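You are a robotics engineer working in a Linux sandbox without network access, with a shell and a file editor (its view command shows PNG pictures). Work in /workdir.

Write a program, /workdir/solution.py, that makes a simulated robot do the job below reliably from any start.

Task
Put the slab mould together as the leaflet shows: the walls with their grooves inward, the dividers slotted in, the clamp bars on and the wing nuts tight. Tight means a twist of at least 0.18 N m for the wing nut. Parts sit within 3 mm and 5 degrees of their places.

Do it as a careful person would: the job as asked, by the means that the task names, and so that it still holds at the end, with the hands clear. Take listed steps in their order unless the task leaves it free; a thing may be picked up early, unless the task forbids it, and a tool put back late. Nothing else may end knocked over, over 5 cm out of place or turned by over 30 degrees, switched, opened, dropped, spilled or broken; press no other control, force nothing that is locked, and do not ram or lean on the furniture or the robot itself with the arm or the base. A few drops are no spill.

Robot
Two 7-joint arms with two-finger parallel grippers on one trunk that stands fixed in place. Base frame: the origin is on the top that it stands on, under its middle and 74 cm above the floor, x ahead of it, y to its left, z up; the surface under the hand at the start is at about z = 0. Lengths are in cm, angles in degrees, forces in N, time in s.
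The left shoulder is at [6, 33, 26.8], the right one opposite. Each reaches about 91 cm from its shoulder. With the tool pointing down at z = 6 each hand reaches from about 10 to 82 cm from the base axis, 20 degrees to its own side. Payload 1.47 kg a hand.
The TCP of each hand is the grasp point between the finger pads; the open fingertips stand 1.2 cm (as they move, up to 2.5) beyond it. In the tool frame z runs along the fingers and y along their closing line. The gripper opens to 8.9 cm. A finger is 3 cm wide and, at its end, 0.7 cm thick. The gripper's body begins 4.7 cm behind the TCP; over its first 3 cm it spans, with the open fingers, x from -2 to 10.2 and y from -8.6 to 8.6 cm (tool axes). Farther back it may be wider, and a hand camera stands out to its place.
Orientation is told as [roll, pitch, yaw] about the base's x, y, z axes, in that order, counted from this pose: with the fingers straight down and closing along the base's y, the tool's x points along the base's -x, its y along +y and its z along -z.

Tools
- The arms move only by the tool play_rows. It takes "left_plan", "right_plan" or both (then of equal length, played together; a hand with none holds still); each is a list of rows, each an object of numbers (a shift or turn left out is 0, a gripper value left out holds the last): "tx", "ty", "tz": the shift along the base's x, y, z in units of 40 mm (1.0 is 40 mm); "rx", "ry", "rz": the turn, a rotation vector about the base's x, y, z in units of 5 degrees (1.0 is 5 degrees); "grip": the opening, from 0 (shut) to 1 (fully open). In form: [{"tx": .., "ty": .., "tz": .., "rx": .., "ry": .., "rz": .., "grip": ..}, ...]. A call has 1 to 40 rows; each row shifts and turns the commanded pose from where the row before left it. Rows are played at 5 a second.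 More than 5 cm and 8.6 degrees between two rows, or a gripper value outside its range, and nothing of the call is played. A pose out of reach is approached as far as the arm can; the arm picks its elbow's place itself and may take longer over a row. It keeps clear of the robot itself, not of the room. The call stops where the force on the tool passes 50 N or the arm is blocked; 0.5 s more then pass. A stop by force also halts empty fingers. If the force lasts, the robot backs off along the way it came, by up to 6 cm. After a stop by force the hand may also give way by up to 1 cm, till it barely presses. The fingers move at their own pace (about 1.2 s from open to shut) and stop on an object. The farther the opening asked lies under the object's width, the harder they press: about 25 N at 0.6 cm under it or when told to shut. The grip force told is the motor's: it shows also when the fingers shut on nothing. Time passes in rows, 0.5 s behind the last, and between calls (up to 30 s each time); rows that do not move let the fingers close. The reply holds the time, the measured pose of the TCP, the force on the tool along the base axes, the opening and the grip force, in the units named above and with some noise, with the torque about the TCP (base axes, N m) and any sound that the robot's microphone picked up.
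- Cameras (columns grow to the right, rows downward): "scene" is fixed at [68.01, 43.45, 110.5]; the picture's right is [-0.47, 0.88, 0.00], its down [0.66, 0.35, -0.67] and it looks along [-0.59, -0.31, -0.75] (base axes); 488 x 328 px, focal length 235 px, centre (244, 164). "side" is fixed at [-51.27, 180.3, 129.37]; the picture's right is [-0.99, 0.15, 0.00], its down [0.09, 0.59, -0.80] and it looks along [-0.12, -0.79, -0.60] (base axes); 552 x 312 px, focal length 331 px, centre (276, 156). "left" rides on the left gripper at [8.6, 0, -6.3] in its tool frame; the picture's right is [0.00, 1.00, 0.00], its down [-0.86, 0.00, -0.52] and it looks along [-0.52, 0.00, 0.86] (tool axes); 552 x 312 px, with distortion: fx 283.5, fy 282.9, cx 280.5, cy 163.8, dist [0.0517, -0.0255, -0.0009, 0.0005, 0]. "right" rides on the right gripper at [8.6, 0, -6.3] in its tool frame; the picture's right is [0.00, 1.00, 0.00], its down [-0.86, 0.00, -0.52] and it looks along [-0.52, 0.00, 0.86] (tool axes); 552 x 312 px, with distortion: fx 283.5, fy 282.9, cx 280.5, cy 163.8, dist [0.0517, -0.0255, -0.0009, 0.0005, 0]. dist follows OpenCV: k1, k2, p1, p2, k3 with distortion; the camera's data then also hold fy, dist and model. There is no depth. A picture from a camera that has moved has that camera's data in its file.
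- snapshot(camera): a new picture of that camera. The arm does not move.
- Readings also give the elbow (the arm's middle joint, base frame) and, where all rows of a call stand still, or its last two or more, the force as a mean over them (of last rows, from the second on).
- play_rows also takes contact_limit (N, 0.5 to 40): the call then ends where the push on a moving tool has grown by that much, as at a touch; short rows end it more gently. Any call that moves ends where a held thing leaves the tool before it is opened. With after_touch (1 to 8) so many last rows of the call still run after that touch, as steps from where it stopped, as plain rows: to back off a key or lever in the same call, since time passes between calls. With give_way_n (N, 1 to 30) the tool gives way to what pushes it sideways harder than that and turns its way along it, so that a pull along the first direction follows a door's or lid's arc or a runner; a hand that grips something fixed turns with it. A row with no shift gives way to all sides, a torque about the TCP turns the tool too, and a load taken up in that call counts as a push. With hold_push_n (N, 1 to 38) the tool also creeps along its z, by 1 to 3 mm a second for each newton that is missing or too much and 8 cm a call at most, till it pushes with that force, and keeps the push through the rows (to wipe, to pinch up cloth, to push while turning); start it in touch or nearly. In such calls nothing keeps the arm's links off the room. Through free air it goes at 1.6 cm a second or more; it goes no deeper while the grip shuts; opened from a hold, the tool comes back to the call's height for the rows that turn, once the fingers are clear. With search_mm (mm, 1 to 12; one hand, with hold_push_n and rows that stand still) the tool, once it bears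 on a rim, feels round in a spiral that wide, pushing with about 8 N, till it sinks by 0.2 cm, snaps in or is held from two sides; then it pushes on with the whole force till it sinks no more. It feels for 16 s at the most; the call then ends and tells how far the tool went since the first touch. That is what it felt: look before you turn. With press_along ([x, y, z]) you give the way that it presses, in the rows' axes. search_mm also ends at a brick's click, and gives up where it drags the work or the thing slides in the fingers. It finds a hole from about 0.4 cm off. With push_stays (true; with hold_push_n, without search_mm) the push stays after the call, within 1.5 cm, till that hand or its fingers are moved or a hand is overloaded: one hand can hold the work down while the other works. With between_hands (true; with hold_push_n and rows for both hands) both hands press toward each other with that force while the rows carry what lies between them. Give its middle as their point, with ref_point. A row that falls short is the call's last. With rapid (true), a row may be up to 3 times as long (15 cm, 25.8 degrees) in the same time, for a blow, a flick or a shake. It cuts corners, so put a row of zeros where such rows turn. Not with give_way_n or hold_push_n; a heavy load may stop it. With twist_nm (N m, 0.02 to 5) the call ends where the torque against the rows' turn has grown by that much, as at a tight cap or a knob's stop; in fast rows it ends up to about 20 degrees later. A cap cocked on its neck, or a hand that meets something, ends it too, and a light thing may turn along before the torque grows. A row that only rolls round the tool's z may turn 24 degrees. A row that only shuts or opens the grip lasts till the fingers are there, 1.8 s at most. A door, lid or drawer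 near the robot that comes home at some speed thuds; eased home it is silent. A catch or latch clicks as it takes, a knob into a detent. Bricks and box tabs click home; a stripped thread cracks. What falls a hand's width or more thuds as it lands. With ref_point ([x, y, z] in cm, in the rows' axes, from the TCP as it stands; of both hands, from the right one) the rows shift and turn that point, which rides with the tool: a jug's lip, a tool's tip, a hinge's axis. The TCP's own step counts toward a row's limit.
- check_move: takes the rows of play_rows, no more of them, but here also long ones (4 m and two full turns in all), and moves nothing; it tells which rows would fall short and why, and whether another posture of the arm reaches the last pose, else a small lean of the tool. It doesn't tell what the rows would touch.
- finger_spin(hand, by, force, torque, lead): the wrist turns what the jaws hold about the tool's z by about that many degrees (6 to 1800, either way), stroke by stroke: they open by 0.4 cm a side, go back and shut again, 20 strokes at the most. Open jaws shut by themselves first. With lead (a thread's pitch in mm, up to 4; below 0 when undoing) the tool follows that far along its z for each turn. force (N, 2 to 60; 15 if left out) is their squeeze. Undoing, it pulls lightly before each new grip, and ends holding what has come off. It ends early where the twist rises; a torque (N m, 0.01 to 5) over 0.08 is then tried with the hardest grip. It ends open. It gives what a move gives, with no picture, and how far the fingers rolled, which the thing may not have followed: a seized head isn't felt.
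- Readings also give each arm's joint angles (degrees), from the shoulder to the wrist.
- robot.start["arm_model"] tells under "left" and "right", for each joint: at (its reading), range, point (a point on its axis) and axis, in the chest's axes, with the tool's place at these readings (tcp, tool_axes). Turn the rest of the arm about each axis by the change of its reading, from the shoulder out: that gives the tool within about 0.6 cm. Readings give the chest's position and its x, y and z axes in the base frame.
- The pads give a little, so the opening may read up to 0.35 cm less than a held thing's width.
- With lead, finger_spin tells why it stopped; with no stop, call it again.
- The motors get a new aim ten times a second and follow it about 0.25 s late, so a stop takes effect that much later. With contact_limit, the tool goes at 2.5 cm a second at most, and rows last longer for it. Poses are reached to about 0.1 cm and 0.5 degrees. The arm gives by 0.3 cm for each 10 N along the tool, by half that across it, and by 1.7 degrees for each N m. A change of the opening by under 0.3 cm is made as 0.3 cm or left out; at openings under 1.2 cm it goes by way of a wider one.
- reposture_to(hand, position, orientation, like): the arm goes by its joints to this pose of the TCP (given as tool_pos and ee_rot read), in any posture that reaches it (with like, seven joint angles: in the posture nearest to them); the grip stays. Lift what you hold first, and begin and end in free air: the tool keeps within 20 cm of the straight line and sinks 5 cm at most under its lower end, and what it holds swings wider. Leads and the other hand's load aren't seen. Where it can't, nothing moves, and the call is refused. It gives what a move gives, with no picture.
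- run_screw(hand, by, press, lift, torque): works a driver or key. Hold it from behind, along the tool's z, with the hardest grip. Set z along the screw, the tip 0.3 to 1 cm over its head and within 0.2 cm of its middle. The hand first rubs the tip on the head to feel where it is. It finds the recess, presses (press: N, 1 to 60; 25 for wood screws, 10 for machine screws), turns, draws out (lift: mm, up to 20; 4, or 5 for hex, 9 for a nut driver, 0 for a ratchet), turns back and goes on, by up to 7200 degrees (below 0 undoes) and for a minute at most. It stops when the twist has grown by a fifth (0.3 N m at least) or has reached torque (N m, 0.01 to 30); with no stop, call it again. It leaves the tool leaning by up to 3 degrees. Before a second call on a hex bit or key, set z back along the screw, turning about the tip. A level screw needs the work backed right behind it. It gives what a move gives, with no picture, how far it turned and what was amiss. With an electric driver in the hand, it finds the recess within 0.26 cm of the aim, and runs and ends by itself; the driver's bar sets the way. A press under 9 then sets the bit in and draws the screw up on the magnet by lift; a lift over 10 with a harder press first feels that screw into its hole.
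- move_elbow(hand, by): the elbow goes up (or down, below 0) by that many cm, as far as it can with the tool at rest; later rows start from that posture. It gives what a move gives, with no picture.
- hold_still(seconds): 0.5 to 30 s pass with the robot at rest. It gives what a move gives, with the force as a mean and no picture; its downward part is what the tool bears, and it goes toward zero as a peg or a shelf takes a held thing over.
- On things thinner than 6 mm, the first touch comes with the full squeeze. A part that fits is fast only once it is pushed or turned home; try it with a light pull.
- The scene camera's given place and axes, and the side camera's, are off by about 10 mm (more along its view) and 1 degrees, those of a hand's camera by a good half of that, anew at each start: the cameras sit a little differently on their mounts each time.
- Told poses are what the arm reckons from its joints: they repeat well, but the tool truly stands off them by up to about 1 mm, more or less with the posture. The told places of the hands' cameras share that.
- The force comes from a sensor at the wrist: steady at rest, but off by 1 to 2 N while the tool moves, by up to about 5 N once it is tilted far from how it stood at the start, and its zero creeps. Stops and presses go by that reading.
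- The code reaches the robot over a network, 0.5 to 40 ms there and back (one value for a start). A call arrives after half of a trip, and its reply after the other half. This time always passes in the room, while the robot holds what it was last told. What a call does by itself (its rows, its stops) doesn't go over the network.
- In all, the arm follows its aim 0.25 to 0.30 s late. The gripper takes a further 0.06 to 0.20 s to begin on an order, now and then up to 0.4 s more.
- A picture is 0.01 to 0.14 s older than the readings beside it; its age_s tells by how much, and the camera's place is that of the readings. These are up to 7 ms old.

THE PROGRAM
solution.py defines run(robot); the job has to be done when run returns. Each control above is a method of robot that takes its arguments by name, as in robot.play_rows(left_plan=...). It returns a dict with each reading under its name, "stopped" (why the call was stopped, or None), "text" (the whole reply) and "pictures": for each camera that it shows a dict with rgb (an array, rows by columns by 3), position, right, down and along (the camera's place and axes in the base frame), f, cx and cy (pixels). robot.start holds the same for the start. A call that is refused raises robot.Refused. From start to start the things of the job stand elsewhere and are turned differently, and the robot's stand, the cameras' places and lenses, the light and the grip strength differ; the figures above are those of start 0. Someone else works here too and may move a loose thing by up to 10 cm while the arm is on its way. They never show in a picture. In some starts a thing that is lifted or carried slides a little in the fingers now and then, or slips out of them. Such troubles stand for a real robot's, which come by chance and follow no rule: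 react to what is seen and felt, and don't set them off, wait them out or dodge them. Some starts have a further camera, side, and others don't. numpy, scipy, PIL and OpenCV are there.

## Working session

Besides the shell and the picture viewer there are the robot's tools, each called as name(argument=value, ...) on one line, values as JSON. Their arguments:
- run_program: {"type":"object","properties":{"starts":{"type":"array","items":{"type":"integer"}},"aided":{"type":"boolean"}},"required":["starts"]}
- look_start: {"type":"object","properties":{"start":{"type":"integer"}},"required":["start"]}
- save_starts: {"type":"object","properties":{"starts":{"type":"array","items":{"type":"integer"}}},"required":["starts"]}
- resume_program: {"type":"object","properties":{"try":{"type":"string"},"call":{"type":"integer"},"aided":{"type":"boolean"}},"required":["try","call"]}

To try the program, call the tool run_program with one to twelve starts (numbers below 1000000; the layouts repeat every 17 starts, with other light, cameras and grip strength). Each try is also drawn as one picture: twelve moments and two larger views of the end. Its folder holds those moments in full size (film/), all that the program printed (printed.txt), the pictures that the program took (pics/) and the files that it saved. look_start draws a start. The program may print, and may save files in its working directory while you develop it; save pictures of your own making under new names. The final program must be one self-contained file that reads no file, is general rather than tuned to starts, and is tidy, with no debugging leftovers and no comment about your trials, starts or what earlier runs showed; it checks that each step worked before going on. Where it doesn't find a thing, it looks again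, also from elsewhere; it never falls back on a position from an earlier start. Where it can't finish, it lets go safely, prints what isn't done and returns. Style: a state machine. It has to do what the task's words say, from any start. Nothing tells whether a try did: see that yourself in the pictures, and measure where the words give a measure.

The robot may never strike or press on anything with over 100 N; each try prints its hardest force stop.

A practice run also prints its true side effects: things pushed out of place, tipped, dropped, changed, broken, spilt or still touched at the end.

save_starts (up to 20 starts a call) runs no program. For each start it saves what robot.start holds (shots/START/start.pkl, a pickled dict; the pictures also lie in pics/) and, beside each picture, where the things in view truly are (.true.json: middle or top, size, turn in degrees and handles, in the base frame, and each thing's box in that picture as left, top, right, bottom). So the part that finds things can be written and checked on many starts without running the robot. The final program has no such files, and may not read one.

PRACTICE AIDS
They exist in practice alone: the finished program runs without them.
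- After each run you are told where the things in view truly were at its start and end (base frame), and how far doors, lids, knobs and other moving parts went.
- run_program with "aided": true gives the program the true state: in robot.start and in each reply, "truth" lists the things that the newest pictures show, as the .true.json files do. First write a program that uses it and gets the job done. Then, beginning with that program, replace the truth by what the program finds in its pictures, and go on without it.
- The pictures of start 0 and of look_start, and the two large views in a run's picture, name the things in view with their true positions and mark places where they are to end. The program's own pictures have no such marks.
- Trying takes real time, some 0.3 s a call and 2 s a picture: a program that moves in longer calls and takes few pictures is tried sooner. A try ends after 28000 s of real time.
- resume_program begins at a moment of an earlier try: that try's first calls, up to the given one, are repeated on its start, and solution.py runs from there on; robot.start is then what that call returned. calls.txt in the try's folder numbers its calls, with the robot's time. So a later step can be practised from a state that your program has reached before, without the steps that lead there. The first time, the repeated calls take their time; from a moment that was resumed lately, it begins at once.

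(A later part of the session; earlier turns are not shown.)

```bash
cd /workdir && sed -n 331,660p src/h_job.py
```

```text
        self.room.park(self.room.other(arm))
        self.room.go(arm, self.plan.spot.raised(6))
        arm.line(self.plan.spot.raised(2))
        if not arm.feel(-3 * Z, limit=2.0):
            raise Trouble(f"the {kind.name} found nothing to lie on")
        self.sought = kind, arm.pose.p
        self.setbacks += 1
        arm.release(arm.opening + 2)
        return self.search_near if self.setbacks <= SETBACKS_PER_PART else self.give_up

    # ------------------------------------------------------------ putting it in its place

    @property
    def target(self):
        return self.mould.target(self.hold.place, self.hold.turn)

    @property
    def foot(self):
        """Height of the held part's foot over the base's."""
        return self.hold.arm.load.pose.p[2] - self.mould.base.pose.p[2]

    def aim(self, height, aside=(0, 0, 0)):
        """The tool's pose that holds the part over its place, with its foot at a height; aside is x, y and yaw."""
        part = self.target.at_height(self.mould.base.pose.p[2] + height) @ flat(aside[0], aside[1], 0, aside[2])
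        return self.hold.arm.holding(part)

    def rest(self):
        """The first rest on which the hand can set its part down, as the part's pose there."""
        arm, base = self.hold.arm, self.mould.base.pose
        hand, obstacles = gripper_boxes(self.hold.grip.width + LOOSENED), self.room.obstacles(arm)
        rests = [flat(*base((x, y, z)), self.target.yaw + turn) for x, y, z, turn in self.hold.place.rests]
        return max(rests, key=lambda rest: min(0.25, *(self.room.gap(arm, arm.holding(via), hand, obstacles, 8)
                                                       for via in (rest, rest.at_height(OVER_STUDS)))))

    def set_level(self):
        """Sets the part down on a rest for a moment, which tells its height in the fingers.

        If it has slid, or has not gone in before, the fingers let it stand level there and take it anew.
        """
        arm, grip, kind = self.hold.arm, self.hold.grip, self.hold.place.kind
        self.room.park(self.room.other(arm))
        self.room.go(arm, arm.holding(self.rest().at_height(OVER_STUDS)))
        arm.straighten()
        self.mould.measure([self.room.view(arm)], self.room.things + [arm.load])
        rest = self.rest()
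        self.room.go(arm, arm.holding(rest.at_height(OVER_STUDS)))
        arm.line(arm.holding(rest.raised(2.8)))
        touched = arm.feel(-3.8 * Z, limit=3 if kind is NUT else 6, step=0.12)
        excess = arm.load.pose.p[2] - rest.p[2]
        log('  rest', touched, self.mould.base.pose.local(rest.p), round(excess, 3), arm.wrench())
        if not touched or excess > 2.5:
            raise Trouble(f"the {kind.name} did not meet the mould as it should")
        standing = flat(*arm.load.pose.p[:2], rest.p[2], arm.load.pose.yaw)
        if abs(excess) > (0.3 if kind is NUT else 0.15) or self.plan.misses:
            arm.set_opening(grip.width + LOOSENED)
            arm.feel((standing @ grip.pose).p - arm.pose.p)
            log('  anew', arm.pose.gap(standing @ grip.pose))
            if not grip.fits(arm.shut()):
                arm.release(grip.opening)
                raise Missing(f"the fingers lost the {kind.name} on the mould", kind, rest.p)
        arm.take(Thing(kind, standing))
        arm.line(arm.pose.raised(OVER_STUDS - rest.p[2]))
        return self.line_up

    def line_up(self):
        """Brings the part just over its place, by views that show both."""
        arm, place = self.hold.arm, self.hold.place
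        self.room.go(arm, self.aim(OVER_STUDS))
        arm.straighten()
        arm.line(self.aim(place.entry + 0.8))
        seen = False
        for _ in range(2):
            arm.settle(self.aim(place.entry + 0.5))
            seen = self.measure(0.09 if seen else 0.5)
            log('  line up', arm.pose.gap(self.aim(place.entry + 0.5)))
        return self.seat

    def measure(self, doubt):
        """One view shows both the held part and the mould; tells whether the part was made out."""
        arm = self.hold.arm
        view, load = self.room.view(arm), arm.load
        seen = load.kind is NUT or refit(load, [view], (doubt, 0.1, 0, 0, 0, 0.3), Pose(arm.pose.p, load.pose.R))
        arm.held.pose = arm.pose.inv() @ load.pose
        self.mould.measure([view], self.room.things + [load], 2 * doubt)
        return seen

    def seat(self):
        """Lowers the part very gently, a little to one side each time that it stands on a rim.

        After a miss the tries are spread more widely; a wing nut that misses again is laid down and taken anew.
        """
        arm, place, misses = self.hold.arm, self.hold.place, self.plan.misses
        pecks, limit = (NUT_PECKS, 2.0) if place.kind is NUT else (PECKS, 1.0)
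        if misses:
            spread = (1 + misses / 2) * np.array([0.17, 0.17, 0] if place.kind is NUT else [0.08, 0.08, 0.3])
            pecks = pecks[:1] + list(spread * self.room.chance.normal(size=(14, 3)))
        for aside in pecks:
            arm.settle(self.aim(place.entry + 0.3, aside))
            log('   peck', np.round(aside, 2), self.target.local(arm.load.pose.p), round(wrap(arm.load.pose.yaw - self.target.yaw), 2))
            arm.feel((place.entry - 0.45 - self.foot) * Z, limit=limit, step=0.06)
            log('     at', round(self.foot - place.entry, 2), self.target.local(arm.load.pose.p))
            entered = self.foot < place.entry - 0.3
            if entered and self.press_home():
                self.plan.thing.pose = self.target.at_height(self.mould.base.pose.p[2] + place.home)
                return self.run_down if place.kind is NUT else self.let_go
            arm.play(rows_between(arm.pose, arm.pose.raised(place.entry + 0.3 - self.foot), 0.5))
            if entered:
                break
        self.plan.misses += 1
        if place.kind is NUT and misses:
            self.plan.spot = self.planner.laying_pose(arm, self.plan.thing)
        raise Trouble(f"the {place.kind.name} did not go in")

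    def press_home(self):
        """Slides the part down in its guides, with a nudge where it catches; tells whether it is far enough in."""
        arm, place = self.hold.arm, self.hold.place
        axes, last = self.target.R[:, :2], np.zeros(2)
        for nudge in np.array(NUDGES):
            if nudge.any():
                arm.play([row(0.25 * Z), row(axes @ (nudge - last))])
                last = nudge
            arm.feel((place.home - 0.3 - self.foot) * Z, limit=4.5)
            log('   pressed', nudge, round(self.foot - place.home, 2), [w @ self.target.R for w in arm.wrench()])
            if self.foot < place.home + 0.15:
                return True
        arm.play([row(-axes @ last)])
        return self.foot < place.home + 0.25 * (place.entry - place.home)

    def let_go(self):
        """Lets go of the part, and presses both its ends down."""
        arm, place, grip = self.hold.arm, self.hold.place, self.hold.grip
        place.thing, self.unchecked = Thing(place.kind, self.target), True
        arm.set_opening(grip.opening)
        arm.line(arm.pose.raised(5))
        far = -np.sign(grip.pose.p[0]) * place.kind.length * np.array([0.3, 0.15, 0])
        excess = [self.press(place.thing, spots, 12) for spots in (far, -far)]
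        if abs(excess[0]) > 0.3:
            excess[0] = self.press(place.thing, far, 12)
        if np.abs(excess).max() > 0.3:
            place.thing, self.unchecked = None, False
            raise Missing(f"the {place.kind.name} is not down in its place", place.kind, self.target.p)
        return self.check_part

    def check_part(self):
        """Checks from above that the part is in its place."""
        arm, place = self.hold.arm, self.hold.place
        self.unchecked = False
        self.room.go(arm, (place.thing.pose @ self.hold.grip.pose).backed(7))
        arm.set_opening(FULL_OPEN)
        astray = self.mould.measure([self.room.view(arm)], self.room.things)
        log(*['     %s %s %.2f\n' % (p.kind.name, (self.mould.base.pose.inv() @ p.thing.pose).p - p.pose.p, wrap((self.mould.base.pose.inv() @ p.thing.pose).yaw - p.pose.yaw, 180)) for p in self.mould.places if p.thing])
        if place.thing in astray:
            place.thing = None
            raise Missing(f"the {place.kind.name} does not sit in its place", place.kind, self.target.p)
        self.setbacks = 0
        return self.choose

    def press(self, thing, spots, force):
        """Presses on a part with shut fingers, at the first spot in reach; returns by how much it stands too high."""
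        arm, start = self.hold.arm, self.hold.arm.pose
        tips = [Pose(thing.pose((spot, 0, thing.kind.height)), start.R) for spot in spots]
        tools = [tip.backed(finger_reach(0)).raised(1.5 * abs(start.R[2, 0])) for tip in tips]
        hand, obstacles = gripper_boxes(0), self.room.obstacles(arm)
        tool = next((tool for tool in tools if self.room.gap(arm, tool.raised(1), hand, obstacles, 4) > 0.5), tools[-1])
        arm.shut()
        arm.follow([tool.at_height(start.p[2]), tool.raised(1.6)])
        arm.feel(-2.4 * Z, limit=force, step=0.2)
        excess = arm.pose.p[2] - tool.p[2]
        log('  press', thing.kind.name, thing.pose.local(tool.p), round(excess, 3), arm.read('contact_force'))
        arm.line(tool.at_height(start.p[2]))
        return excess

    # ------------------------------------------------------------ the wing nuts

    def reach_nut(self, place, nut):
        """Brings open fingers down round a wing nut that is on its stud."""
        puts = self.planner.puts([place], nut)
        if not puts:
            raise Trouble("no hand can turn the wing nut")
        self.plan = Plan(nut, puts[:1])
        arm = self.hold.arm
        self.room.park(self.room.other(arm))
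        arm.set_opening(STROKE_OPENING)
        self.room.go(arm, self.stroke_pose.raised(STROKE_LIFT))
        arm.straighten()
        self.mould.measure([self.room.view(arm)], self.room.things)
        arm.line(self.stroke_pose.raised(1.5))
        if arm.feel(self.stroke_pose.p - arm.pose.p, step=0.3):
            raise Trouble("the fingers met something at the wing nut")

    def swept(self, yaw):
        """How many degrees into a stroke a wing nut's yaw lies."""
        return wrap(self.target.yaw - yaw - 100) + 100

    @property
    def stroke_pose(self):
        """The tool's pose on the wing nut, as early in a stroke as its wings allow."""
        nut = self.plan.thing.pose
        angle = wrap(self.swept(nut.yaw) - 80, 180) + 80
        return self.target.at_height(nut.p[2] + 0.1).turned(-angle * Z) @ self.hold.grip.pose

    def regrip(self):
        """Opens the fingers, rolls back and takes the wings anew."""
        arm, start = self.hold.arm, self.stroke_pose
        arm.held = None
        back = self.swept(arm.pose.yaw + 180) - self.swept(start.yaw + 180)
        arm.play([row(opening=STROKE_OPENING)] + roll_rows(back, 22.5))
        arm.play(rows_between(arm.pose, start) + [row(opening=0)])
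        log('  regrip', round(self.swept(start.yaw + 180)), arm.opening, arm.pose.gap(start), arm.read('contact_force'), arm.link.reading['clock'])
        if not self.hold.grip.fits(arm.opening):
            arm.release(STROKE_OPENING, STROKE_LIFT)
            self.hold.place.thing = None
            raise Missing("the fingers missed the wing nut on its stud", NUT, start.p)

    def turn_nut(self, angle, step, **limit):
        """Screws the wing nut on by an angle, or to the end of the stroke; tells whether it was stopped early."""
        arm, nut = self.hold.arm, self.plan.thing
        if arm.held or arm.opening > 1 or self.swept(arm.pose.yaw + 180) > STROKE_END - 15:
            self.regrip()
        before = self.swept(arm.pose.yaw + 180)
        stopped = arm.play(roll_rows(-min(angle, STROKE_END - before), step), **limit)
        turned = self.swept(arm.pose.yaw + 180) - before
        nut.pose = flat(*self.target.p[:2], nut.pose.p[2] - THREAD_PITCH * turned / 360, arm.pose.yaw + 180)
        log('   turned', round(turned, 1), bool(stopped), 'deg %.0f' % ((self.target.p[2] - nut.pose.p[2]) * 3600), arm.read('contact_force'), arm.read('wrist_torque'), arm.opening, said(arm.link.reading['text']))
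        return stopped is not None

    def nut_gap(self):
        """How far the wing nut is over the bar, as a touch on its wings tells."""
        self.hold.arm.release(STROKE_OPENING, 3)
        return self.press(Thing(NUT, self.target), [0], 3)

    def run_down(self):
        """Spins the wing nut down to just over the bar, for one tight nut alone would tip the bar up."""
        nut, place = self.plan.thing, self.hold.place
        for _ in range(16):
            left = (nut.pose.p[2] - self.target.p[2]) / THREAD_PITCH * 360 - SLACK
            if left < 10 or self.turn_nut(left, 22.5, twist_nm=0.2):
                break
        if abs(self.nut_gap()) > 0.3:
            raise Missing("the wing nut has not gone down its stud", NUT, nut.middle)
        place.thing, self.setbacks = nut, 0
        return self.choose

    def tighten(self):
        """Turns the next wing nut till it meets the bar, then step by step till it bears the twist of a tight one."""
        place = self.mould.untried[0]
        self.reach_nut(place, place.thing)
        arm = self.hold.arm
        idle = arm.twist(2)
        for _ in range(6):
            if self.turn_nut(180, 5, twist_nm=0.15):
                break
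        for _ in range(40):
            self.turn_nut(4, 2)
            twist = arm.read("wrist_torque")[2] - idle
            twist = arm.twist(6) - idle if twist > TIGHT - 0.12 else twist
            log('    twist', round(twist, 3), round(idle, 3))
            if twist > TIGHT:
                arm.release(STROKE_OPENING, STROKE_LIFT)
                del self.mould.untried[0]
                self.setbacks = 0
                return self.choose
        arm.release(STROKE_OPENING, STROKE_LIFT)
        raise Trouble("the wing nut does not get tight")

    # ------------------------------------------------------------ setbacks and the end

    def setback(self, state, trouble):
        """The state to go on with after a trouble."""
        print(f"Setback: {trouble}.")
        self.setbacks += 1
        self.all_setbacks += 1
        if state in (self.give_up, self.finish):
            return None
        if self.setbacks > SETBACKS_PER_PART or self.all_setbacks > SETBACKS_IN_ALL:
            return self.give_up
        if state in (self.look_around, self.calibrate):
            return self.look_around
        if isinstance(trouble, MouldMoved) or state == self.find_mould:
            return self.find_mould
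        if isinstance(trouble, Missing):
            self.sought = trouble.kind, trouble.point
            return self.search_near
        if state in (self.hover, self.pick_up):
            self.planner.failed_picks.append(self.plan.thing.pose @ self.hold.grip.pose)
        return self.regroup

    def regroup(self):
        """Lifts the hands clear, and takes the job up again."""
        for arm in self.arms:
            self.room.back_out(arm)
        if self.unchecked:
            return self.check_part
        return self.carry if any(arm.held for arm in self.arms) else self.choose

    def give_up(self):
        """Lays down what a hand still holds."""
        for arm in self.arms:
            if arm.held:
                with contextlib.suppress(Trouble):
                    self.room.go(arm, arm.holding(self.plan.thing.pose.raised(3)))
                arm.feel(-arm.pose.p[2] * Z, step=0.3)
                arm.release(arm.opening + 1.5)
        return self.finish

    def finish(self):
        """Takes the hands away, and tells what isn't done."""
        places = self.mould.places if self.mould else [place for step in leaflet_steps() for place in step]
        left = [place.kind.name for place in places if not place.thing]
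        left += ["tightening the wing nuts"] if not self.mould or self.mould.untried else []
        print("Not done: " + ", ".join(left) + "." if left else "The mould is put together.")
        for arm in self.arms:
            with contextlib.suppress(Trouble):
                self.room.park(arm)
        return None


def run(robot):
    job = Job(robot)
    state = job.look_around
    while state:
        try:
            state = state()
        except (Trouble, ValueError, cv2.error) as trouble:
            state = job.setback(state, trouble)
```

```bash
cd /workdir && cat src/g_room.py src/fa_mould.py
```

```text
# ---------------------------------------------------------------- keeping clear

TRUNK = Boxes.column(0, 0, 5.6, 0, 5) + Boxes.column(0, 0, 5.0, 5, 16) + Boxes.column(0, 0, 2.5, 16, 100)
BEHIND_TRUNK = Boxes.spanning((-100, -9, -18, 18, 0, 100))
WRIST_MARGIN = 10.0
DETOUR = np.array([25, 20, 0, 25, 20, 25, 40])
LEVERS = np.array([0.8, 0.9, 0, 0.7, 0.4, 0.5, 0.3])  # cm that the hand moves for a degree of each joint


def descent(height, end):
    """Poses straight down from a height to a pose, without that."""
    return [end.at_height(z) for z in np.arange(height, end.p[2] + 0.1, -4.0)]


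class Room:
    """What stands around the arms, and ways that keep clear of it."""

    def __init__(self, arms):
        self.arms = arms
        self.fixtures, self.other_work = Boxes(), Boxes()
        self.mould, self.loose, self.free_spots = None, [], []
        self.chance = np.random.default_rng(0)

    @property
    def things(self):
        return (self.mould.things if self.mould else []) + self.loose

    def other(self, arm):
        return self.arms[1 - self.arms.index(arm)]

    def obstacles(self, arm, without=(), other_arm=True):
        """Everything that this arm could hit; the other arm may be left out if it is to be parked."""
        other = self.other(arm)
        boxes = BENCH + TRUNK + self.fixtures + self.other_work + joined(t.boxes for t in self.things if t not in without)
        boxes += other.pedestal + Boxes.column(*other.chain.shoulder[:2], 12.5, 17, 36)
        return boxes + other.boxes(1.5) if other_arm else boxes

    @staticmethod
    def clearance(arm, joints, hand_boxes, obstacles):
        hand = hand_boxes.placed(arm.chain.frames(joints)[0])
        return min(hand.distance(obstacles + arm.stem.grown(0.4) + BEHIND_TRUNK),
                   arm.chain.links(joints).distance(obstacles) + 1.0)

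    def gap(self, arm, pose, hand_boxes, obstacles, wrist_margin=WRIST_MARGIN):
        """Clearance of an arm with its tool at a pose; minus infinity where it can't get there."""
        joints = arm.chain.solve(pose)
        if joints is None or arm.chain.margin(joints) < wrist_margin:
            return -math.inf
        return self.clearance(arm, joints, hand_boxes, obstacles)

    def effort(self, arm, pose, opening, thing=None, approach=7):
        """How awkward it is to come down to a pose with the fingers open; infinite where it can't be done."""
        hand, obstacles = gripper_boxes(opening, 0.7), self.obstacles(arm, [thing], other_arm=False)
        if any(self.gap(arm, via, hand, obstacles) < 0.1 for via in (pose, pose.raised(2.5))):
            return math.inf
        clearance = self.gap(arm, pose.backed(approach), hand, obstacles)
        if clearance < 0.5:
            return math.inf
        joints = arm.chain.solve(pose)
        return max(0, 30 - arm.chain.margin(joints)) / 6 + max(0, 3 - clearance) / 2 + abs(joints[3] - 120) / 60

    @staticmethod
    def within_reach(arm, pose):
        """The pose, drawn toward the shoulder if it would stretch the arm."""
        inward = unit((arm.chain.shoulder - pose.p) * [1, 1, 0])
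        for pull in np.arange(0, 20, 1.5):
            joints = arm.chain.solve(pose.moved(pull * inward))
            if joints is not None and joints[3] > 36:
                return pose.moved(pull * inward)
        return pose

    @staticmethod
    def plain_routes(arm, goal):
        """Straight to the goal; or up, across and down, the lowest first."""
        start, chain = arm.pose, arm.chain
        arc = chain.arc(chain.solve(start, loosely=True), chain.solve(goal))
        shares = np.linspace(0, 1, len(arc) + 2)[1:-1]
        chord = [Pose(start.p + share * (goal.p - start.p), via.R) for share, via in zip(shares, arc)]
        inward = [via.moved(12 * math.sin(math.pi * share) * unit((chain.shoulder - via.p) * [1, 1, 0]))
                  for share, via in zip(shares, arc)]
        yield [], chord, []
        for height, track in itertools.product(np.arange(max(start.p[2], goal.p[2]), 52, 4.0), (chord, arc, inward)):
            yield descent(height, start)[::-1], [via.at_height(height) for via in track], descent(height, goal)

    def winding_route(self, first, last, is_free):
        """Joint angles along a free way, or None: two trees of paths grow toward each other from its ends."""
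        def branches(path, aim):
            count = math.ceil(np.linalg.norm((aim - path[-1]) * LEVERS) / 2.5)
            steps = list(itertools.takewhile(is_free, np.linspace(path[-1], aim, count + 1)[1:]))
            return [path + steps[:length] for length in range(len(steps) + 1)], len(steps) == count

        def grow(tree, aim):
            paths, arrived = branches(min(tree, key=lambda path: np.linalg.norm((aim - path[-1]) * LEVERS)), aim)
            tree += paths[1:]
            return paths[-1], arrived

        trees = [[first]], [[last]]
        for attempt in range(300):
            side = attempt % 2
            around = first + self.chance.random() * (last - first)
            ours, _ = grow(trees[side], around + self.chance.normal(size=7) * DETOUR * min(1.3, 0.5 + attempt / 60))
            theirs, met = grow(trees[1 - side], ours[-1])
            if met:
                route = theirs + ours[-2::-1] if side else ours + theirs[-2::-1]
                for _ in range(25):
                    start, end = sorted(self.chance.integers(len(route), size=2))
                    paths, arrived = branches(route[:start + 1], route[end])
                    route = paths[-1] + route[end + 1:] if arrived else route
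                return route[1:-1]
        return None

    def way(self, arm, goal):
        """Poses that lead safely to the goal, each with its clearance. After a balk, a winding way comes first."""
        obstacles, hand, chain = self.obstacles(arm), arm.hand_boxes, arm.chain
        first, last = chain.solve(arm.pose, loosely=True), chain.solve(goal)
        if first is None or last is None:
            raise NoWay(f"a pose is out of the {arm.hand} hand's reach")
        ends = [(end.p, self.clearance(arm, joints, hand, obstacles) - 0.3) for end, joints in ((arm.pose, first), (goal, last))]

        def plain(need):
            for route in self.plain_routes(arm, goal):
                leasts = min(need, ends[0][1]), need, min(need, ends[1][1])
                vias = [(self.within_reach(arm, via), least) for stretch, least in zip(route, leasts) for via in stretch]
                if all(self.gap(arm, via, hand, obstacles, 2) >= least for via, least in vias):
                    joints = [first] + [chain.solve(via) for via, _ in vias] + [last]
                    if np.abs(np.diff(joints, axis=0)).max() < 45:
                        return joints[1:-1]
            return None

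        def winding(need):
            def is_free(joints):
                point = chain.frames(joints)[0].p
                least = min(need, *(slack + 0.1 * np.linalg.norm(point - end) for end, slack in ends))
                return (chain.margin(joints) >= min(5, chain.margin(first), chain.margin(last))
                        and joints[5] >= min(20, first[5], last[5]) and self.clearance(arm, joints, hand, obstacles) >= least)
            return self.winding_route(first, last, is_free)

        for need, search in itertools.product((2.0, 0.8), (winding, plain) if arm.balked else (plain, winding)):
            route = search(need)
            log('   way', arm.hand, search.__name__, need, route and len(route)) if search is winding or need < 2 else None
            if route is not None:
                return [(chain.frames(via)[0], self.clearance(arm, via, hand, obstacles)) for via in route] + [(goal, 0.0)]
        raise NoWay(f"no free way was found for the {arm.hand} hand")

    def go(self, arm, goal):
        """Moves along a free way, in legs between which the elbow is brought back."""
        way, leg = self.way(arm, goal), []
        arm.balked = True
        for via, gap in way:
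            leg.append(via)
            if via is goal or len(leg) >= 7 and gap > 4:
                arm.follow(leg)
                if via is not goal:
                    arm.straighten()
                leg = []
        arm.balked = False

    def back_out(self, arm):
        """Feels a hand up and toward its own side of the room, after a move that went wrong."""
        if arm.pose.p[2] < 18:
            arm.feel((18 - arm.pose.p[2]) * Z, limit=10, step=0.5)
        if arm.balked:
            home = arm.chain.shoulder + 36 * unit((arm.pose.p - arm.chain.shoulder) * [1, 1, 0])
            arm.feel(6 * unit(home - arm.pose.p), limit=10, step=0.5)
        arm.straighten()

    def park(self, arm):
        """Takes an arm out of the other's way, as far to its own side as the room allows."""
        side = np.sign(arm.chain.shoulder[1])
        hand, obstacles = arm.hand_boxes, self.obstacles(arm)
        for azimuth in side * np.array([85, 65, 45, 25, 5, -15, -30, -45]):
            for radius in (32, 26):
                goal = Pose(arm.chain.shoulder * [1, 1, 0] + radius * direction(azimuth) + 34 * Z,
                            tool_axes(azimuth + 180))
                if np.linalg.norm(goal.p - arm.pose.p) < 1:
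                    return
                if self.gap(arm, goal, hand, obstacles) > 3:
                    with contextlib.suppress(NoWay):
                        return self.go(arm, goal)
        raise Trouble(f"no place was found to park the {arm.hand} arm")

    def view(self, arm):
        """A new picture of this arm's camera."""
        picture = arm.link.call("snapshot", camera=arm.hand)["pictures"][arm.hand]
        fingers = finger_boxes(arm.opening).grown(0.15).placed(arm.pose)
        return View(picture, arm.eye, TRUNK + self.other(arm).boxes() + arm.pedestal + fingers)

    def viewpoints(self, arm, point, distance, count, slants=(CAMERA_SLANT, 15, 45, 0, 55)):
        """Up to so many safe poses from which the camera sees a point, spread round it."""
        hand = arm.hand_boxes
        obstacles = self.obstacles(arm, other_arm=False)
        screens = self.fixtures + TRUNK + arm.pedestal + self.other(arm).pedestal
        azimuth, poses = heading(point - arm.chain.shoulder), []
        for roll in range(20, 341, 20):
            for slant in slants:
                pose = looking_at(point, distance, azimuth + roll, slant)
                if (self.gap(arm, pose, hand, obstacles, 17) > 2.5
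                        and not screens.hide(point[None], pose(CAMERA_AT))[0]):
                    poses.append(pose)
                    break
        picks = sorted({int((index + 0.5) * len(poses) / count) for index in range(count)})
        poses = [poses[index] for index in picks] if poses else []
        return poses if (arm.pose.yaw + 180 - azimuth) % 360 < 180 else poses[::-1]

    def views_from(self, arm, poses):
        """Pictures from those of the poses that can be reached."""
        views = []
        if poses:
            self.park(self.other(arm))
        for pose in poses:
            with contextlib.suppress(NoWay):
                self.go(arm, pose)
                views.append(self.view(arm))
        return views


# ---------------------------------------------------------------- the mould

STROKE_OPENING, STROKE_LIFT = 4.4, 4.0


class Place:
    """Where a part belongs on the base. From the entry height down to its home, it has only a fine play.

    The rests are spots (x, y, z, turn) of the mould on which the part can stand level for a moment, the best first.
    """

    def __init__(self, kind, pose, entry, rests):
        self.kind, self.pose, self.entry, self.rests = kind, pose, entry, rests
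        self.home = THREAD_TOP if kind is NUT else pose.p[2]
        self.turns = range(0, 360, 30) if kind is NUT else (0,) if kind.grooves else (0, 180)
        self.sweep = range(0, -211, -30) if kind is NUT else (0,)
        self.thing = None


def leaflet_steps():
    """The places of the parts, step by step as the leaflet shows them."""
    sides, bar_top = (1, -1), RIM + BAR.height
    return [[Place(LONG_WALL, flat(0, 8.8 * side, PLATE_TOP, 90 + 90 * side), PLATE_TOP + 0.8,
                   [(0, y * side, FLOOR_TOP, 0) for y in (5, 0, 7)]) for side in sides],
            [Place(SHORT_WALL, flat(9.0 * side, 0, PLATE_TOP, 90 * side), RIM,
                   [(0.8 * side, 0, FLOOR_TOP, turn) for turn in (45, -45, 90, -90)]) for side in sides],
            [Place(TWO_SLOT, flat(0, 0, FLOOR_TOP), RIM,
                   [(x, y, RIM, 0) for x in (0, 4, -4) for y in (8.9, -8.9)] + [(0, 0, FLOOR_TOP, turn) for turn in (45, -45)])],
            [Place(ONE_SLOT, flat(CELL * side, 0, FLOOR_TOP, 90), RIM,
                   [(x * side, y, RIM, 0) for x in (5.7, 0, -5.7) for y in (4.4, -4.4)]) for side in sides],
            [Place(BAR, flat(9.0 * side, 0, RIM, 90), STUD_TOP, [(x * side, 0, RIM, 0) for x in (5.75, 0, -5.75)])
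             for side in sides],
            [Place(NUT, flat(x, y, bar_top), STUD_TOP, [(x, y - 3 * np.sign(y), bar_top, 0)]) for x, y in STUDS]]


class Mould:
    """The base and the parts that have been put on it. Each wing nut is tried for tightness twice, crosswise."""

    def __init__(self, pose):
        self.base = Thing(BASE, pose)
        self.level = 0.0
        self.steps = leaflet_steps()
        self.untried = [self.steps[-1][corner] for corner in (0, 3, 1, 2)] * 2

    @property
    def places(self):
        return [place for step in self.steps for place in step]

    @property
    def things(self):
        return [self.base] + [place.thing for place in self.places if place.thing]

    def open_places(self):
        """The empty places of the first step that isn't done."""
        return next(filter(None, ([place for place in step if not place.thing] for step in self.steps)), [])

    def target(self, place, turn=0):
        """The pose for a part, lined up with the grooves that take its ends."""
        pose = self.base.pose @ place.pose.turned(turn * Z)
        grooves = [thing.pose(groove) for thing in self.things for groove in thing.kind.grooves]
        ends = pose(np.outer((-0.5, 0.5), place.kind.length * X))
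        near = [groove for end in ends for groove in grooves if np.linalg.norm((groove - end)[:2]) < 0.5]
        if len(near) != 2:
            return pose
        return flat(*np.mean(near, 0)[:2], pose.p[2], heading(near[1] - near[0]))

    def move_to(self, pose):
        """Notes that the base stands at another pose, with all that is on it."""
        motion = pose @ self.base.pose.inv()
        for thing in self.things:
            thing.pose = motion @ thing.pose

    def measure(self, views, scenery, doubt=1.0):
        """Fits the mould as the leaflet shows it to new views, and then each part; returns the parts that don't show."""
        base = self.base.pose.at_height(self.level)
        places = [place for place in self.places if place.thing and place.kind.outlines]
        ideal = [Thing(BASE, base)] + [Thing(place.kind, base @ place.pose) for place in places]
        whole = Group(ideal, (doubt, doubt, 0.08, 0.07, 0.07, 3 * doubt))
        fit(views, [whole], [thing for thing in scenery if thing.kind is NUT or thing not in self.things], choosy=True)
        log('  mould q %.2f n %d' % (whole.quality, whole.seen.sum()), whole.total, whole.spread)
        if whole.quality < 0.5:
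            raise MouldMoved("the mould is not where it was")
        self.move_to(flat(*ideal[0].pose.p, ideal[0].pose.yaw))
        singles = [Group([place.thing], (0.05, 0.05, 0, 0, 0, 0.2)) for place in places]
        if singles:
            fit(views, singles, scenery, reaches=(2, 1.5), choosy=True)
        log('   singles', [(g.things[0].kind.name[:5], round(g.quality, 2), int(g.seen.sum()), g.total[[0, 1, 5]].round(3).tolist()) for g in singles])
        return [group.things[0] for group in singles if group.seen.sum() > 40 and group.quality < 0.4]

    def contains(self, place, thing):
        """Whether a part sits in a place; a wing nut need only be on its stud."""
        target = self.target(place)
        if thing.kind is NUT:
            return thing.pose.R[2, 2] > 0.9 and np.all(np.abs(thing.pose.p - target.p) < (0.35, 0.35, 1.0))
        gaps = [(thing.pose @ symmetry).gap(target) for symmetry in thing.kind.symmetries]
        return any(np.linalg.norm(shift) < 0.25 and np.linalg.norm(turn) < 3 for shift, turn in gaps)
```

```bash
cd /workdir && cat src/c_arm.py src/d_parts.py
```

```text
# ---------------------------------------------------------------- arms

FULL_OPEN = 8.87
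CAMERA_AT = np.array([8.6, 0.0, -6.3])
CAMERA_SLANT = 31.2
CAMERA_ALONG = spin(-CAMERA_SLANT * Y) @ Z
LOST, BUMPED = "left the tool", "force"
FOLDED = 179.0  # with the elbow bent further than this, the arm has to swing it out sideways


def finger_reach(opening):
    """How far the fingertips stand beyond the TCP at this opening."""
    return float(np.interp(opening, [0, 1.3, 2.7, 4.0, 5.0, 6.2, 7.5, 8.87],
                           [2.47, 2.53, 2.52, 2.44, 2.32, 2.09, 1.73, 1.24]))


def finger_boxes(opening):
    tip, pad, spans = finger_reach(opening), opening / 2, []
    for side in (1, -1):
        spans += [(-1.55, 1.55, side * pad, side * (pad + 0.7), tip - 5.0, tip),
                  (-1.0, 1.0, side * pad, side * (pad + 1.3), tip - 5.0, tip - 1.1),
                  (-1.7, 1.7, side * max(pad - 0.3, 0), side * (pad + 3.0), -4.7, tip - 4.3)]
    return Boxes.spanning(*spans)


def gripper_boxes(opening, body_margin=0.0):
    """The fingers, the gripper's body, and the camera on its bracket, in the tool's frame."""
    knuckle = 6.0 + 0.29 * opening
    body = Boxes.spanning((-1.9, 1.9, 0.9 - knuckle, knuckle - 0.9, -5.6, -4.7), (-2.1, 2.1, -knuckle, knuckle, -9.0, -5.6),
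                          (-3.0, 3.0, -5.6, 5.6, -10.0, -7.0), (-3.8, 3.8, -5.6, 5.6, -17.0, -10.0))
    camera = Boxes(CAMERA_AT - 1.9 * CAMERA_ALONG, spin(-CAMERA_SLANT * Y), (1.35, 1.35, 1.35))
    bracket = Boxes.rod(np.array([3.0, 0, -12.0]), CAMERA_AT - 3.0 * CAMERA_ALONG, 0.7)
    return finger_boxes(opening) + (body + camera + bracket).grown(body_margin)


class Chain:
    """Kinematics of one arm."""

    def __init__(self, model, chest):
        self.zero = np.array(model["at"], float)
        self.limits = np.array(model["range"], float)
        self.points = chest(model["point"])
        self.axes = np.array(model["axis"], float) @ chest.R.T
        self.axes /= np.linalg.norm(self.axes, axis=1)[:, None]
        axes = Rotation.from_matrix(np.array(model["tool_axes"], float).T).as_matrix()
        self.tool = chest @ Pose(model["tcp"], axes)
        self.shoulder = self.points[0]
        self.sense = np.sign(self.axes[0, 2])

    def frames(self, joints):
        """The tool's pose, and a point and the axis of every joint."""
        R, p = np.eye(3), np.zeros(3)
        points, axes = [], []
        for point, axis, angle in zip(self.points, self.axes, joints - self.zero):
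            points.append(R @ point + p)
            axes.append(R @ axis)
            R = R @ spin(axis * angle)
            p = points[-1] - R @ point
        return Pose(p, R) @ self.tool, np.array(points), np.array(axes)

    def links(self, joints):
        """Boxes around the upper arm, the forearm and the wrist."""
        tool, points, _ = self.frames(joints)
        return (Boxes.rod(points[1], points[2], 8.0, 5.0) + Boxes.rod(points[3], points[4], 7.5, 5.0)
                + Boxes.rod(points[4], points[6], 5.5, 4.5) + Boxes.rod(points[6], tool(-16 * Z), 4.2))

    def solve(self, pose, loosely=False):
        """Elbow-up joint angles for a tool pose, or None where it is out of reach."""
        azimuth = heading(pose.p - 25 * pose.R[:, 2] - self.shoulder)
        side = pose.R[:, 1]
        roll = (heading(side) - 90 - azimuth) % 360 if abs(side[2]) < 0.7 else \
            (heading(-pose.R[:, 0]) - azimuth) % 360
        joints = np.array([self.sense * azimuth, 0, 0, 115, 0, 65, self.sense * (180 - roll)])
        free = [0, 1, 3, 4, 5, 6]
        for _ in range(40):
            tool, points, axes = self.frames(joints)
            shift, turn = tool.gap(pose)
            error = np.r_[shift, 20 * np.radians(turn)]
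            if np.linalg.norm(error) < 0.02:
                joints[6] = wrap(joints[6])
                return joints if loosely or self.margin(joints) > 0 else None
            jacobian = np.c_[np.cross(axes, tool.p - points), 20 * axes].T[:, free]
            step = np.degrees(jacobian.T @ np.linalg.solve(jacobian @ jacobian.T + 0.3 * np.eye(6), error))
            joints[free] += step * min(1.0, 20 / np.abs(step).max())
        return None

    def arc(self, first, last):
        """The tool's poses on the way from one set of joint angles to another, without the ends."""
        distance = np.linalg.norm(self.frames(last)[0].p - self.frames(first)[0].p)
        count = math.ceil(max(np.abs(last - first).max() / 10, distance / 4, 1))
        return [self.frames(joints)[0] for joints in np.linspace(first, last, count + 1)[1:-1]]

    @staticmethod
    def folding(joints):
        """The bend of the elbow; a forearm that is rolled sideways comes nearer to the shoulder."""
        return joints[3] + 7 * abs(math.sin(math.radians(joints[4])))

    def margin(self, joints):
        """Degrees left to the nearest joint limit, to a stretched elbow or wrist, or to a fully folded elbow."""
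        above = np.delete(self.limits[:, 1] - joints, 3)
        return min((joints - self.limits[:, 0]).min(), above.min(), joints[3] - 27, joints[5] - 3,
                   19 + 3 * (FOLDED - self.folding(joints)))


def row(shift=(0, 0, 0), turn=(0, 0, 0), opening=None):
    values = dict(zip(("tx", "ty", "tz", "rx", "ry", "rz"),
                      [float(v) / 4 for v in shift] + [float(v) / 5 for v in turn]))
    if opening is not None:
        values["grip"] = float(np.clip(opening / FULL_OPEN, 0, 1))
    return values


def rows_between(start, end, step=3.0, turn_step=7.5):
    shift, turn = start.gap(end)
    count = max(1, math.ceil(max(np.linalg.norm(shift) / step, np.linalg.norm(turn) / turn_step)))
    return [row(shift / count, turn / count)] * count


def roll_rows(angle, step):
    """Rows that turn the tool about the vertical."""
    count = max(1, math.ceil(abs(angle) / step))
    return [row(turn=angle / count * Z)] * count


class Link:
    """The robot and its newest readings."""

    def __init__(self, robot):
        self.robot = robot
        self.reading = dict(robot.start)

    def call(self, name, **arguments):
        try:
            reply = getattr(self.robot, name)(**arguments)
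        except self.robot.Refused as refusal:
            raise NoWay(f"{name} was refused: {refusal}") from None
        self.reading.update(reply)
        return reply


class Arm:
    """Moves of one hand."""

    def __init__(self, link, hand):
        self.link, self.hand = link, hand
        start = link.robot.start
        chest = Pose(start["chest position"], Rotation.from_matrix(np.array(start["chest axes"]).T).as_matrix())
        self.chain = Chain(start["arm_model"][hand], chest)
        column = functools.partial(Boxes.column, *self.chain.shoulder[:2])
        self.stem = column(6.4, 0, 1.5) + column(5.0, 0, 33)
        self.pedestal = self.stem + column(7.5, 15, 33)
        self.held, self.held_width = None, 0.0
        self.balked = self.wary = False
        self.eye = Eye()

    def read(self, name):
        return np.array(self.link.reading[f"{self.hand}_{name}"], float)

    @property
    def pose(self):
        turn = Rotation.from_euler("xyz", self.read("ee_rot"), degrees=True).as_matrix()
        return Pose(self.read("tool_pos"), turn @ TOOL_DOWN)

    @property
    def opening(self):
        return float(self.read("gripper_width"))

    @property
    def hand_boxes(self):
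        """The gripper and what it holds, in the tool's frame."""
        return gripper_boxes(self.opening) + (self.held.boxes if self.held else Boxes())

    def boxes(self, margin=0.0):
        """The whole arm as it stands now, with a margin round its links."""
        links = self.chain.links(self.read("joint angles")).grown(margin)
        return self.pedestal + links + self.hand_boxes.placed(self.pose)

    def check_hold(self, stopped=None):
        if self.held and (self.opening < self.held_width / 2 or LOST in (stopped or "")):
            kind, self.held = self.held.kind, None
            raise Missing(f"the {kind.name} slipped out of the {self.hand} hand", kind, self.pose.p)

    def play(self, rows, **options):
        """Plays rows; returns why they were stopped, or None."""
        for first in range(0, len(rows), 40):
            stopped = self.link.call("play_rows", **{f"{self.hand}_plan": rows[first:first + 40]}, **options)["stopped"]
            self.check_hold(stopped)
            if stopped:
                return stopped
        return None

    def line(self, goal, step=3.0):
        """A straight move through free air."""
        self.follow([goal], step)

    def follow(self, path, step=3.0):
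        """Moves through a list of poses in free air; an arm that has once met something there goes by feel.

        It tries once more after a near miss, and where a thing that was only touched was taken for a lost one.
        """
        for _ in range(2):
            rows = [each for start, end in zip([self.pose] + path, path) for each in rows_between(start, end, step)]
            stopped = self.play(rows + [row()], **({"contact_limit": 15} if self.wary else {})) or ""
            shift, turn = map(np.linalg.norm, self.pose.gap(path[-1]))
            if not stopped and shift < 0.6 and turn < 2:
                return
            if BUMPED in stopped and LOST not in stopped:
                self.wary = True
                raise Trouble(f"the {self.hand} hand met something on its way")
            if not stopped and shift < 2:
                path = path[-1:]
            elif LOST not in stopped:
                break
        raise NoWay(f"the {self.hand} hand did not arrive: {stopped or 'it fell short'}")

    def straighten(self):
        """Brings the elbow back over the arm where it has wandered off sideways without need."""
        plain = self.chain.solve(self.pose)
        if plain is not None and self.chain.folding(plain) < FOLDED:
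            elbows = [self.chain.frames(joints)[1][2:4] for joints in (plain, self.read("joint angles"))]
            if np.linalg.norm(elbows[0] - elbows[1], axis=1).max() > 4:
                with contextlib.suppress(NoWay):
                    self.reposture(self.pose)

    def reposture(self, goal):
        """Goes to a pose by the joints, into the elbow-up posture."""
        joints = self.chain.solve(goal)
        if joints is None:
            raise NoWay(f"a pose is out of the {self.hand} hand's reach")
        angles = Rotation.from_matrix(goal.R @ TOOL_DOWN).as_euler("xyz", degrees=True)
        self.link.call("reposture_to", hand=self.hand, position=goal.p.tolist(),
                       orientation=angles.tolist(), like=joints.tolist())
        self.check_hold()

    def set_opening(self, opening):
        self.held = None
        self.play([row(opening=opening), row()])
        return self.opening

    def shut(self):
        """Shuts the fingers; returns the width of what they hold."""
        self.play([row(opening=0), row()])
        return self.opening

    def release(self, opening, distance=7):
        """Opens the fingers and draws them back."""
        self.set_opening(opening)
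        self.line(self.pose.backed(distance))

    def take(self, thing):
        """Notes a thing as held; the pads have centred it and turned it square to them."""
        pose = self.pose.inv() @ thing.pose
        side = max(np.r_[pose.R.T, -pose.R.T], key=lambda axis: axis[1])
        pose = pose.turned(np.degrees(np.cross(side, Y)), about=2 * Z)
        self.held = Thing(thing.kind, pose.moved(-pose(thing.kind.middle)[1] * Y))
        self.held_width = self.opening

    @property
    def load(self):
        """The held part where it is in the room."""
        return Thing(self.held.kind, self.pose @ self.held.pose)

    def holding(self, pose):
        """The tool's pose that brings the held part to a pose."""
        return pose @ self.held.pose.inv()

    def wrench(self):
        """Force and torque on the tool at rest."""
        self.play([row()] * 3)
        return self.read("contact_force"), self.read("wrist_torque")

    def twist(self, count):
        """The torque about the vertical on the tool at rest, as the mean of some readings."""
        readings = []
        for _ in range(count):
            self.play([row()])
            readings.append(self.read("wrist_torque")[2])
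        return np.mean(readings)

    def feel(self, shift, limit=3.0, step=0.15):
        """Moves until the tool touches something; tells whether it did."""
        shift = np.asarray(shift, float)
        count = max(1, math.ceil(np.linalg.norm(shift) / step))
        return self.play([row(shift / count)] * count, contact_limit=limit) is not None

    def settle(self, goal, reach=0.03, turn=0.09, tilt=0.13):
        """Brings the tool very near a pose.

        The arm comes to rest up to half a control step from its aim, and differently after each
        little excursion; so it makes excursions until the reading is good.
        """
        stages = ((lambda s, t: np.linalg.norm(t[:2]) < tilt, np.zeros(3), goal.R @ [0.9, 0.9, 0]),
                  (lambda s, t: abs(t[2]) < turn, np.zeros(3), 1.3 * Z),
                  (lambda s, t: np.linalg.norm(s[:2]) < reach and abs(s[2]) < 0.08, 0.5 * Z, np.zeros(3)))
        for stage, (good, away, twist) in enumerate(stages):
            for attempt in range(14):
                shift, angles = self.pose.gap(goal)
                if good(shift, angles):
                    break
                gain = 1.0 if attempt == 0 else 0.45
                angles = angles * ([1, 1, 1], [0, 0, 1], [0, 0, 0])[stage]
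                lift = away if stage else 0.3 * Z
                self.play([row(lift + gain * shift, twist + gain * angles), row(-lift, -twist), row()])


def looking_at(point, distance, yaw, slant):
    """The tool pose from which the hand camera looks at a point, so many degrees off the vertical."""
    R = tool_axes(yaw, CAMERA_SLANT - slant)
    return Pose(np.asarray(point, float) - R @ (CAMERA_AT + distance * CAMERA_ALONG), R)



# ---------------------------------------------------------------- the parts

PLATE_TOP = 2.0
FLOOR_TOP = 2.6
RIM = 7.0
STUD_TOP = 9.4
THREAD_TOP = 8.8
THREAD_PITCH = 0.1
STUDS = [(x, y) for x in (9.0, -9.0) for y in (11.0, -11.0)]
RAIL_AT, RAIL_WIDTH = 9.845, 0.76
HOLDER_TOP = 0.8
GROOVE_DEPTH = 0.4
CELL = 2.87

# Mixes of red, green and blue in which a top face is brighter than what lies beside it.
WHITE_TINT = np.array([0.0, 0.3, 1.0])
WOOD_TINT = np.array([1.0, 0.0, -0.6])
BLUE_TINT = np.array([-1.2, 1.0, 0.7])
RED_TINT = np.array([1.0, -1.0, 0.0])


def sides_of(corners):
    return zip(corners, corners[1:] + corners[:1])


def rectangle(x0, x1, y0, y1):
    return [(x0, y0), (x1, y0), (x1, y1), (x0, y1)]


class Outline:
    """Points along the edges of faces that are level in a frame.

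    Each face is (corners anticlockwise, z, depth of its flank, tint, radius of its edges).
    The gaps are points at which a groove or a slot breaks the faces.
    """

    def __init__(self, faces, frame=Pose(), gaps=()):
        samples = []
        for corners, z, *looks in faces:
            for start, end in sides_of(corners):
                start, end = frame(np.r_[start, z]), frame(np.r_[end, z])
                length, along = np.linalg.norm(end - start), unit(end - start)
                count = max(1, round(length / (0.06 if length < 1.5 else 0.15 if length < 3 else 0.25)))
                for at in (np.arange(count) + 0.5) * length / count:
                    samples.append((start + at * along, along, min(at, length - at), *looks))
        self.points, self.along, self.inset, self.depth, self.tint, self.radius = map(np.array, zip(*samples))
        self.normal = frame.R[:, 2]
        self.gaps = frame(np.reshape(gaps, (-1, 3)))
        self.outward = np.cross(self.along, self.normal)

    def seen_from(self, eye):
        """Where the rounded edges show to an eye."""
        rays = eye - self.points
        angle = np.minimum(np.arctan2(rays @ self.normal, -(rays * self.outward).sum(1)), 1.15)[:, None]
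        return self.points - self.radius[:, None] * ((1 - np.sin(angle)) * self.outward
                                                     + (1 - np.cos(angle)) * self.normal)


def prism(loops, thickness, tint, frame, gaps=(), radius=0.07):
    """Outlines of the four long sides of a flat shape, whose loops lie in a frame's middle plane."""
    half, outlines = max(y for _, y in loops[0]), []
    for _ in range(2):
        outlines.append(Outline([(loop, thickness / 2, thickness, tint, radius) for loop in loops], frame,
                                [(x, y, thickness / 2) for x, y in gaps]))
        runs = [rectangle(end[0], start[0], -thickness / 2, thickness / 2)
                for start, end in sides_of(loops[0]) if start[1] == end[1] == half]
        outlines.append(Outline([(run, half, 2 * half, tint, radius) for run in runs], frame @ Pose(R=spin(-90 * X)),
                                [(x, share * thickness, half) for x, y in gaps if y > 0 for share in (-0.2, 0.2)]))
        loops = [[(x, -y) for x, y in loop[::-1]] for loop in loops]
        gaps = [(x, -y) for x, y in gaps]
        frame = frame @ Pose(R=spin(180 * X))
    return outlines


def notched(length, width, thickness, notches, depth, tint, frame):
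    """Outlines of a block with notches, given as (place, width), in its +y side."""
    top = width / 2
    corners = [(-length / 2, top), (-length / 2, -top), (length / 2, -top), (length / 2, top)]
    for place, gap in sorted(notches, reverse=True):
        high, low = place + gap / 2, place - gap / 2
        corners += [(high, top), (high, top - depth), (low, top - depth), (low, top)]
    gaps = [(place, top - share * depth) for place, _ in notches for share in (0.4, 0.6)]
    return prism([corners], thickness, tint, frame, gaps)


class Kind:
    """The shape of a part: x along its length, z up, the origin in the middle of its foot."""

    def __init__(self, name, size, outlines, half_turns=(), boxes=None, grooves=()):
        self.name, self.outlines, self.grooves = name, outlines, grooves
        self.size = np.array(size, float)
        self.length, self.width, self.height = size
        self.middle = self.height / 2 * Z
        self.boxes = boxes or Boxes(self.middle, np.eye(3), self.size / 2)
        self.symmetries = [Pose()] + [Pose().turned(180 * axis, self.middle) for axis in half_turns]


def wall(name, length, grooves):
    """A wall whose grooves face its +y."""
    outlines = notched(length, 1.2, 5.0, grooves, GROOVE_DEPTH, WOOD_TINT, Pose(2.5 * Z))
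    return Kind(name, (length, 1.2, 5.0), outlines, [Y],
                grooves=[(place, 0.6 - GROOVE_DEPTH, 0) for place, _ in grooves])


def divider(name, length, slots, slots_face):
    frame = Pose(2.2 * Z, spin(90 * slots_face * X))
    outlines = notched(length, 4.4, 0.4, [(place, 0.52) for place in slots], 2.2, BLUE_TINT, frame)
    return Kind(name, (length, 0.4, 4.4), outlines, [Z])


def clamp_bar():
    holes = [[(x + 0.39 * math.cos(a), -0.39 * math.sin(a)) for a in np.arange(12) * math.pi / 6] for x in (-11, 11)]
    shape = rectangle(-12.2, 12.2, -1.1, 1.1)
    return Kind("clamp bar", (24.4, 2.2, 1.2), prism([shape] + holes, 1.2, RED_TINT, Pose(0.6 * Z)), [X, Y, Z])


def wing_nut():
    boxes = Boxes.spanning((-0.8, 0.8, -0.75, 0.75, 0, 1.1), (-1.77, 1.77, -0.18, 0.18, 0.5, 2.1))
    return Kind("wing nut", (3.54, 0.37, 2.1), [], [Z], boxes)


def nut_pieces():
    """Corners of a wing nut's hub and of its two wings."""
    wing = [(0.75, 0.3), (1.2, 0.3), (1.72, 0.62), (1.76, 1.85), (1.5, 2.1), (1.0, 2.1), (0.85, 1.9), (0.6, 1.1)]
    hub = [radius * direction(angle) + z * Z for radius, z in ((0.87, 0), (0.6, 1.1)) for angle in range(0, 360, 45)]
    return np.array([hub] + [[(side * x, y, z) for x, z in wing for y in (0.16, -0.16)] for side in (1, -1)])


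def mould_base():
    ledges = [(-7.475, 7.475, y - RAIL_WIDTH / 2, y + RAIL_WIDTH / 2) for y in (-RAIL_AT, RAIL_AT)]
    ledges += [(x - 0.44, x + 0.44, y - 0.98, y + 0.98) for x in (-11.315, 11.315) for y in (-8.8, 8.8)]
    levels = [((-12.165, 12.165, -12.36, 12.36), 0.0, PLATE_TOP, WOOD_TINT, 0.15),
              ((-8.345, 8.345, -8.145, 8.145), PLATE_TOP, FLOOR_TOP, WHITE_TINT, 0.07)]
    levels += [(ledge, PLATE_TOP, PLATE_TOP + 0.8, WOOD_TINT, 0.07) for ledge in ledges]
    spans = [span + (low, high) for span, low, high, _, _ in levels]
    spans += [(x - 0.3, x + 0.3, y - 0.3, y + 0.3, PLATE_TOP, STUD_TOP) for x, y in STUDS]
    faces = [(rectangle(*span), high, high - low, tint, radius) for span, low, high, tint, radius in levels]
    return Kind("base", (24.4, 24.8, PLATE_TOP), [Outline(faces)], [Z], Boxes.spanning(*spans))


BASE = mould_base()
LONG_WALL = wall("long wall", 21.6, [(-9.0, 1.32), (-CELL, 0.52), (CELL, 0.52), (9.0, 1.32)])
SHORT_WALL = wall("short wall", 17.08, [(0.0, 0.52)])
TWO_SLOT = divider("two-slot divider", 17.48, [-CELL, CELL], 1)
ONE_SLOT = divider("one-slot divider", 17.08, [0.0], -1)
BAR = clamp_bar()
NUT = wing_nut()
NUT_PIECES = nut_pieces()


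class Thing:
    """A part, where it is, and the views in which it was found there."""

    def __init__(self, kind, pose):
        self.kind, self.pose = kind, pose
        self.views = []

    def relabel(self, axes=np.diag(Z)):
        """Of the poses that look the same, takes the one nearest to given axes, or else the most upright one."""
        poses = [self.pose @ symmetry for symmetry in self.kind.symmetries]
        self.pose = max(poses, key=lambda pose: round((pose.R * axes).sum(), 3))

    @property
    def stance(self):
        """The level frame in the part's middle."""
        return flat(*self.middle, self.pose.yaw)

    @property
    def boxes(self):
        return self.kind.boxes.placed(self.pose)

    @property
    def middle(self):
        return self.pose(self.kind.middle)

    def outline(self, eye=None):
        """The outline of the side that faces up, and toward an eye if there is one."""
        facing = Z if eye is None else Z + unit(eye - self.middle)
        return max(self.kind.outlines, key=lambda outline: facing @ self.pose.R @ outline.normal)
```

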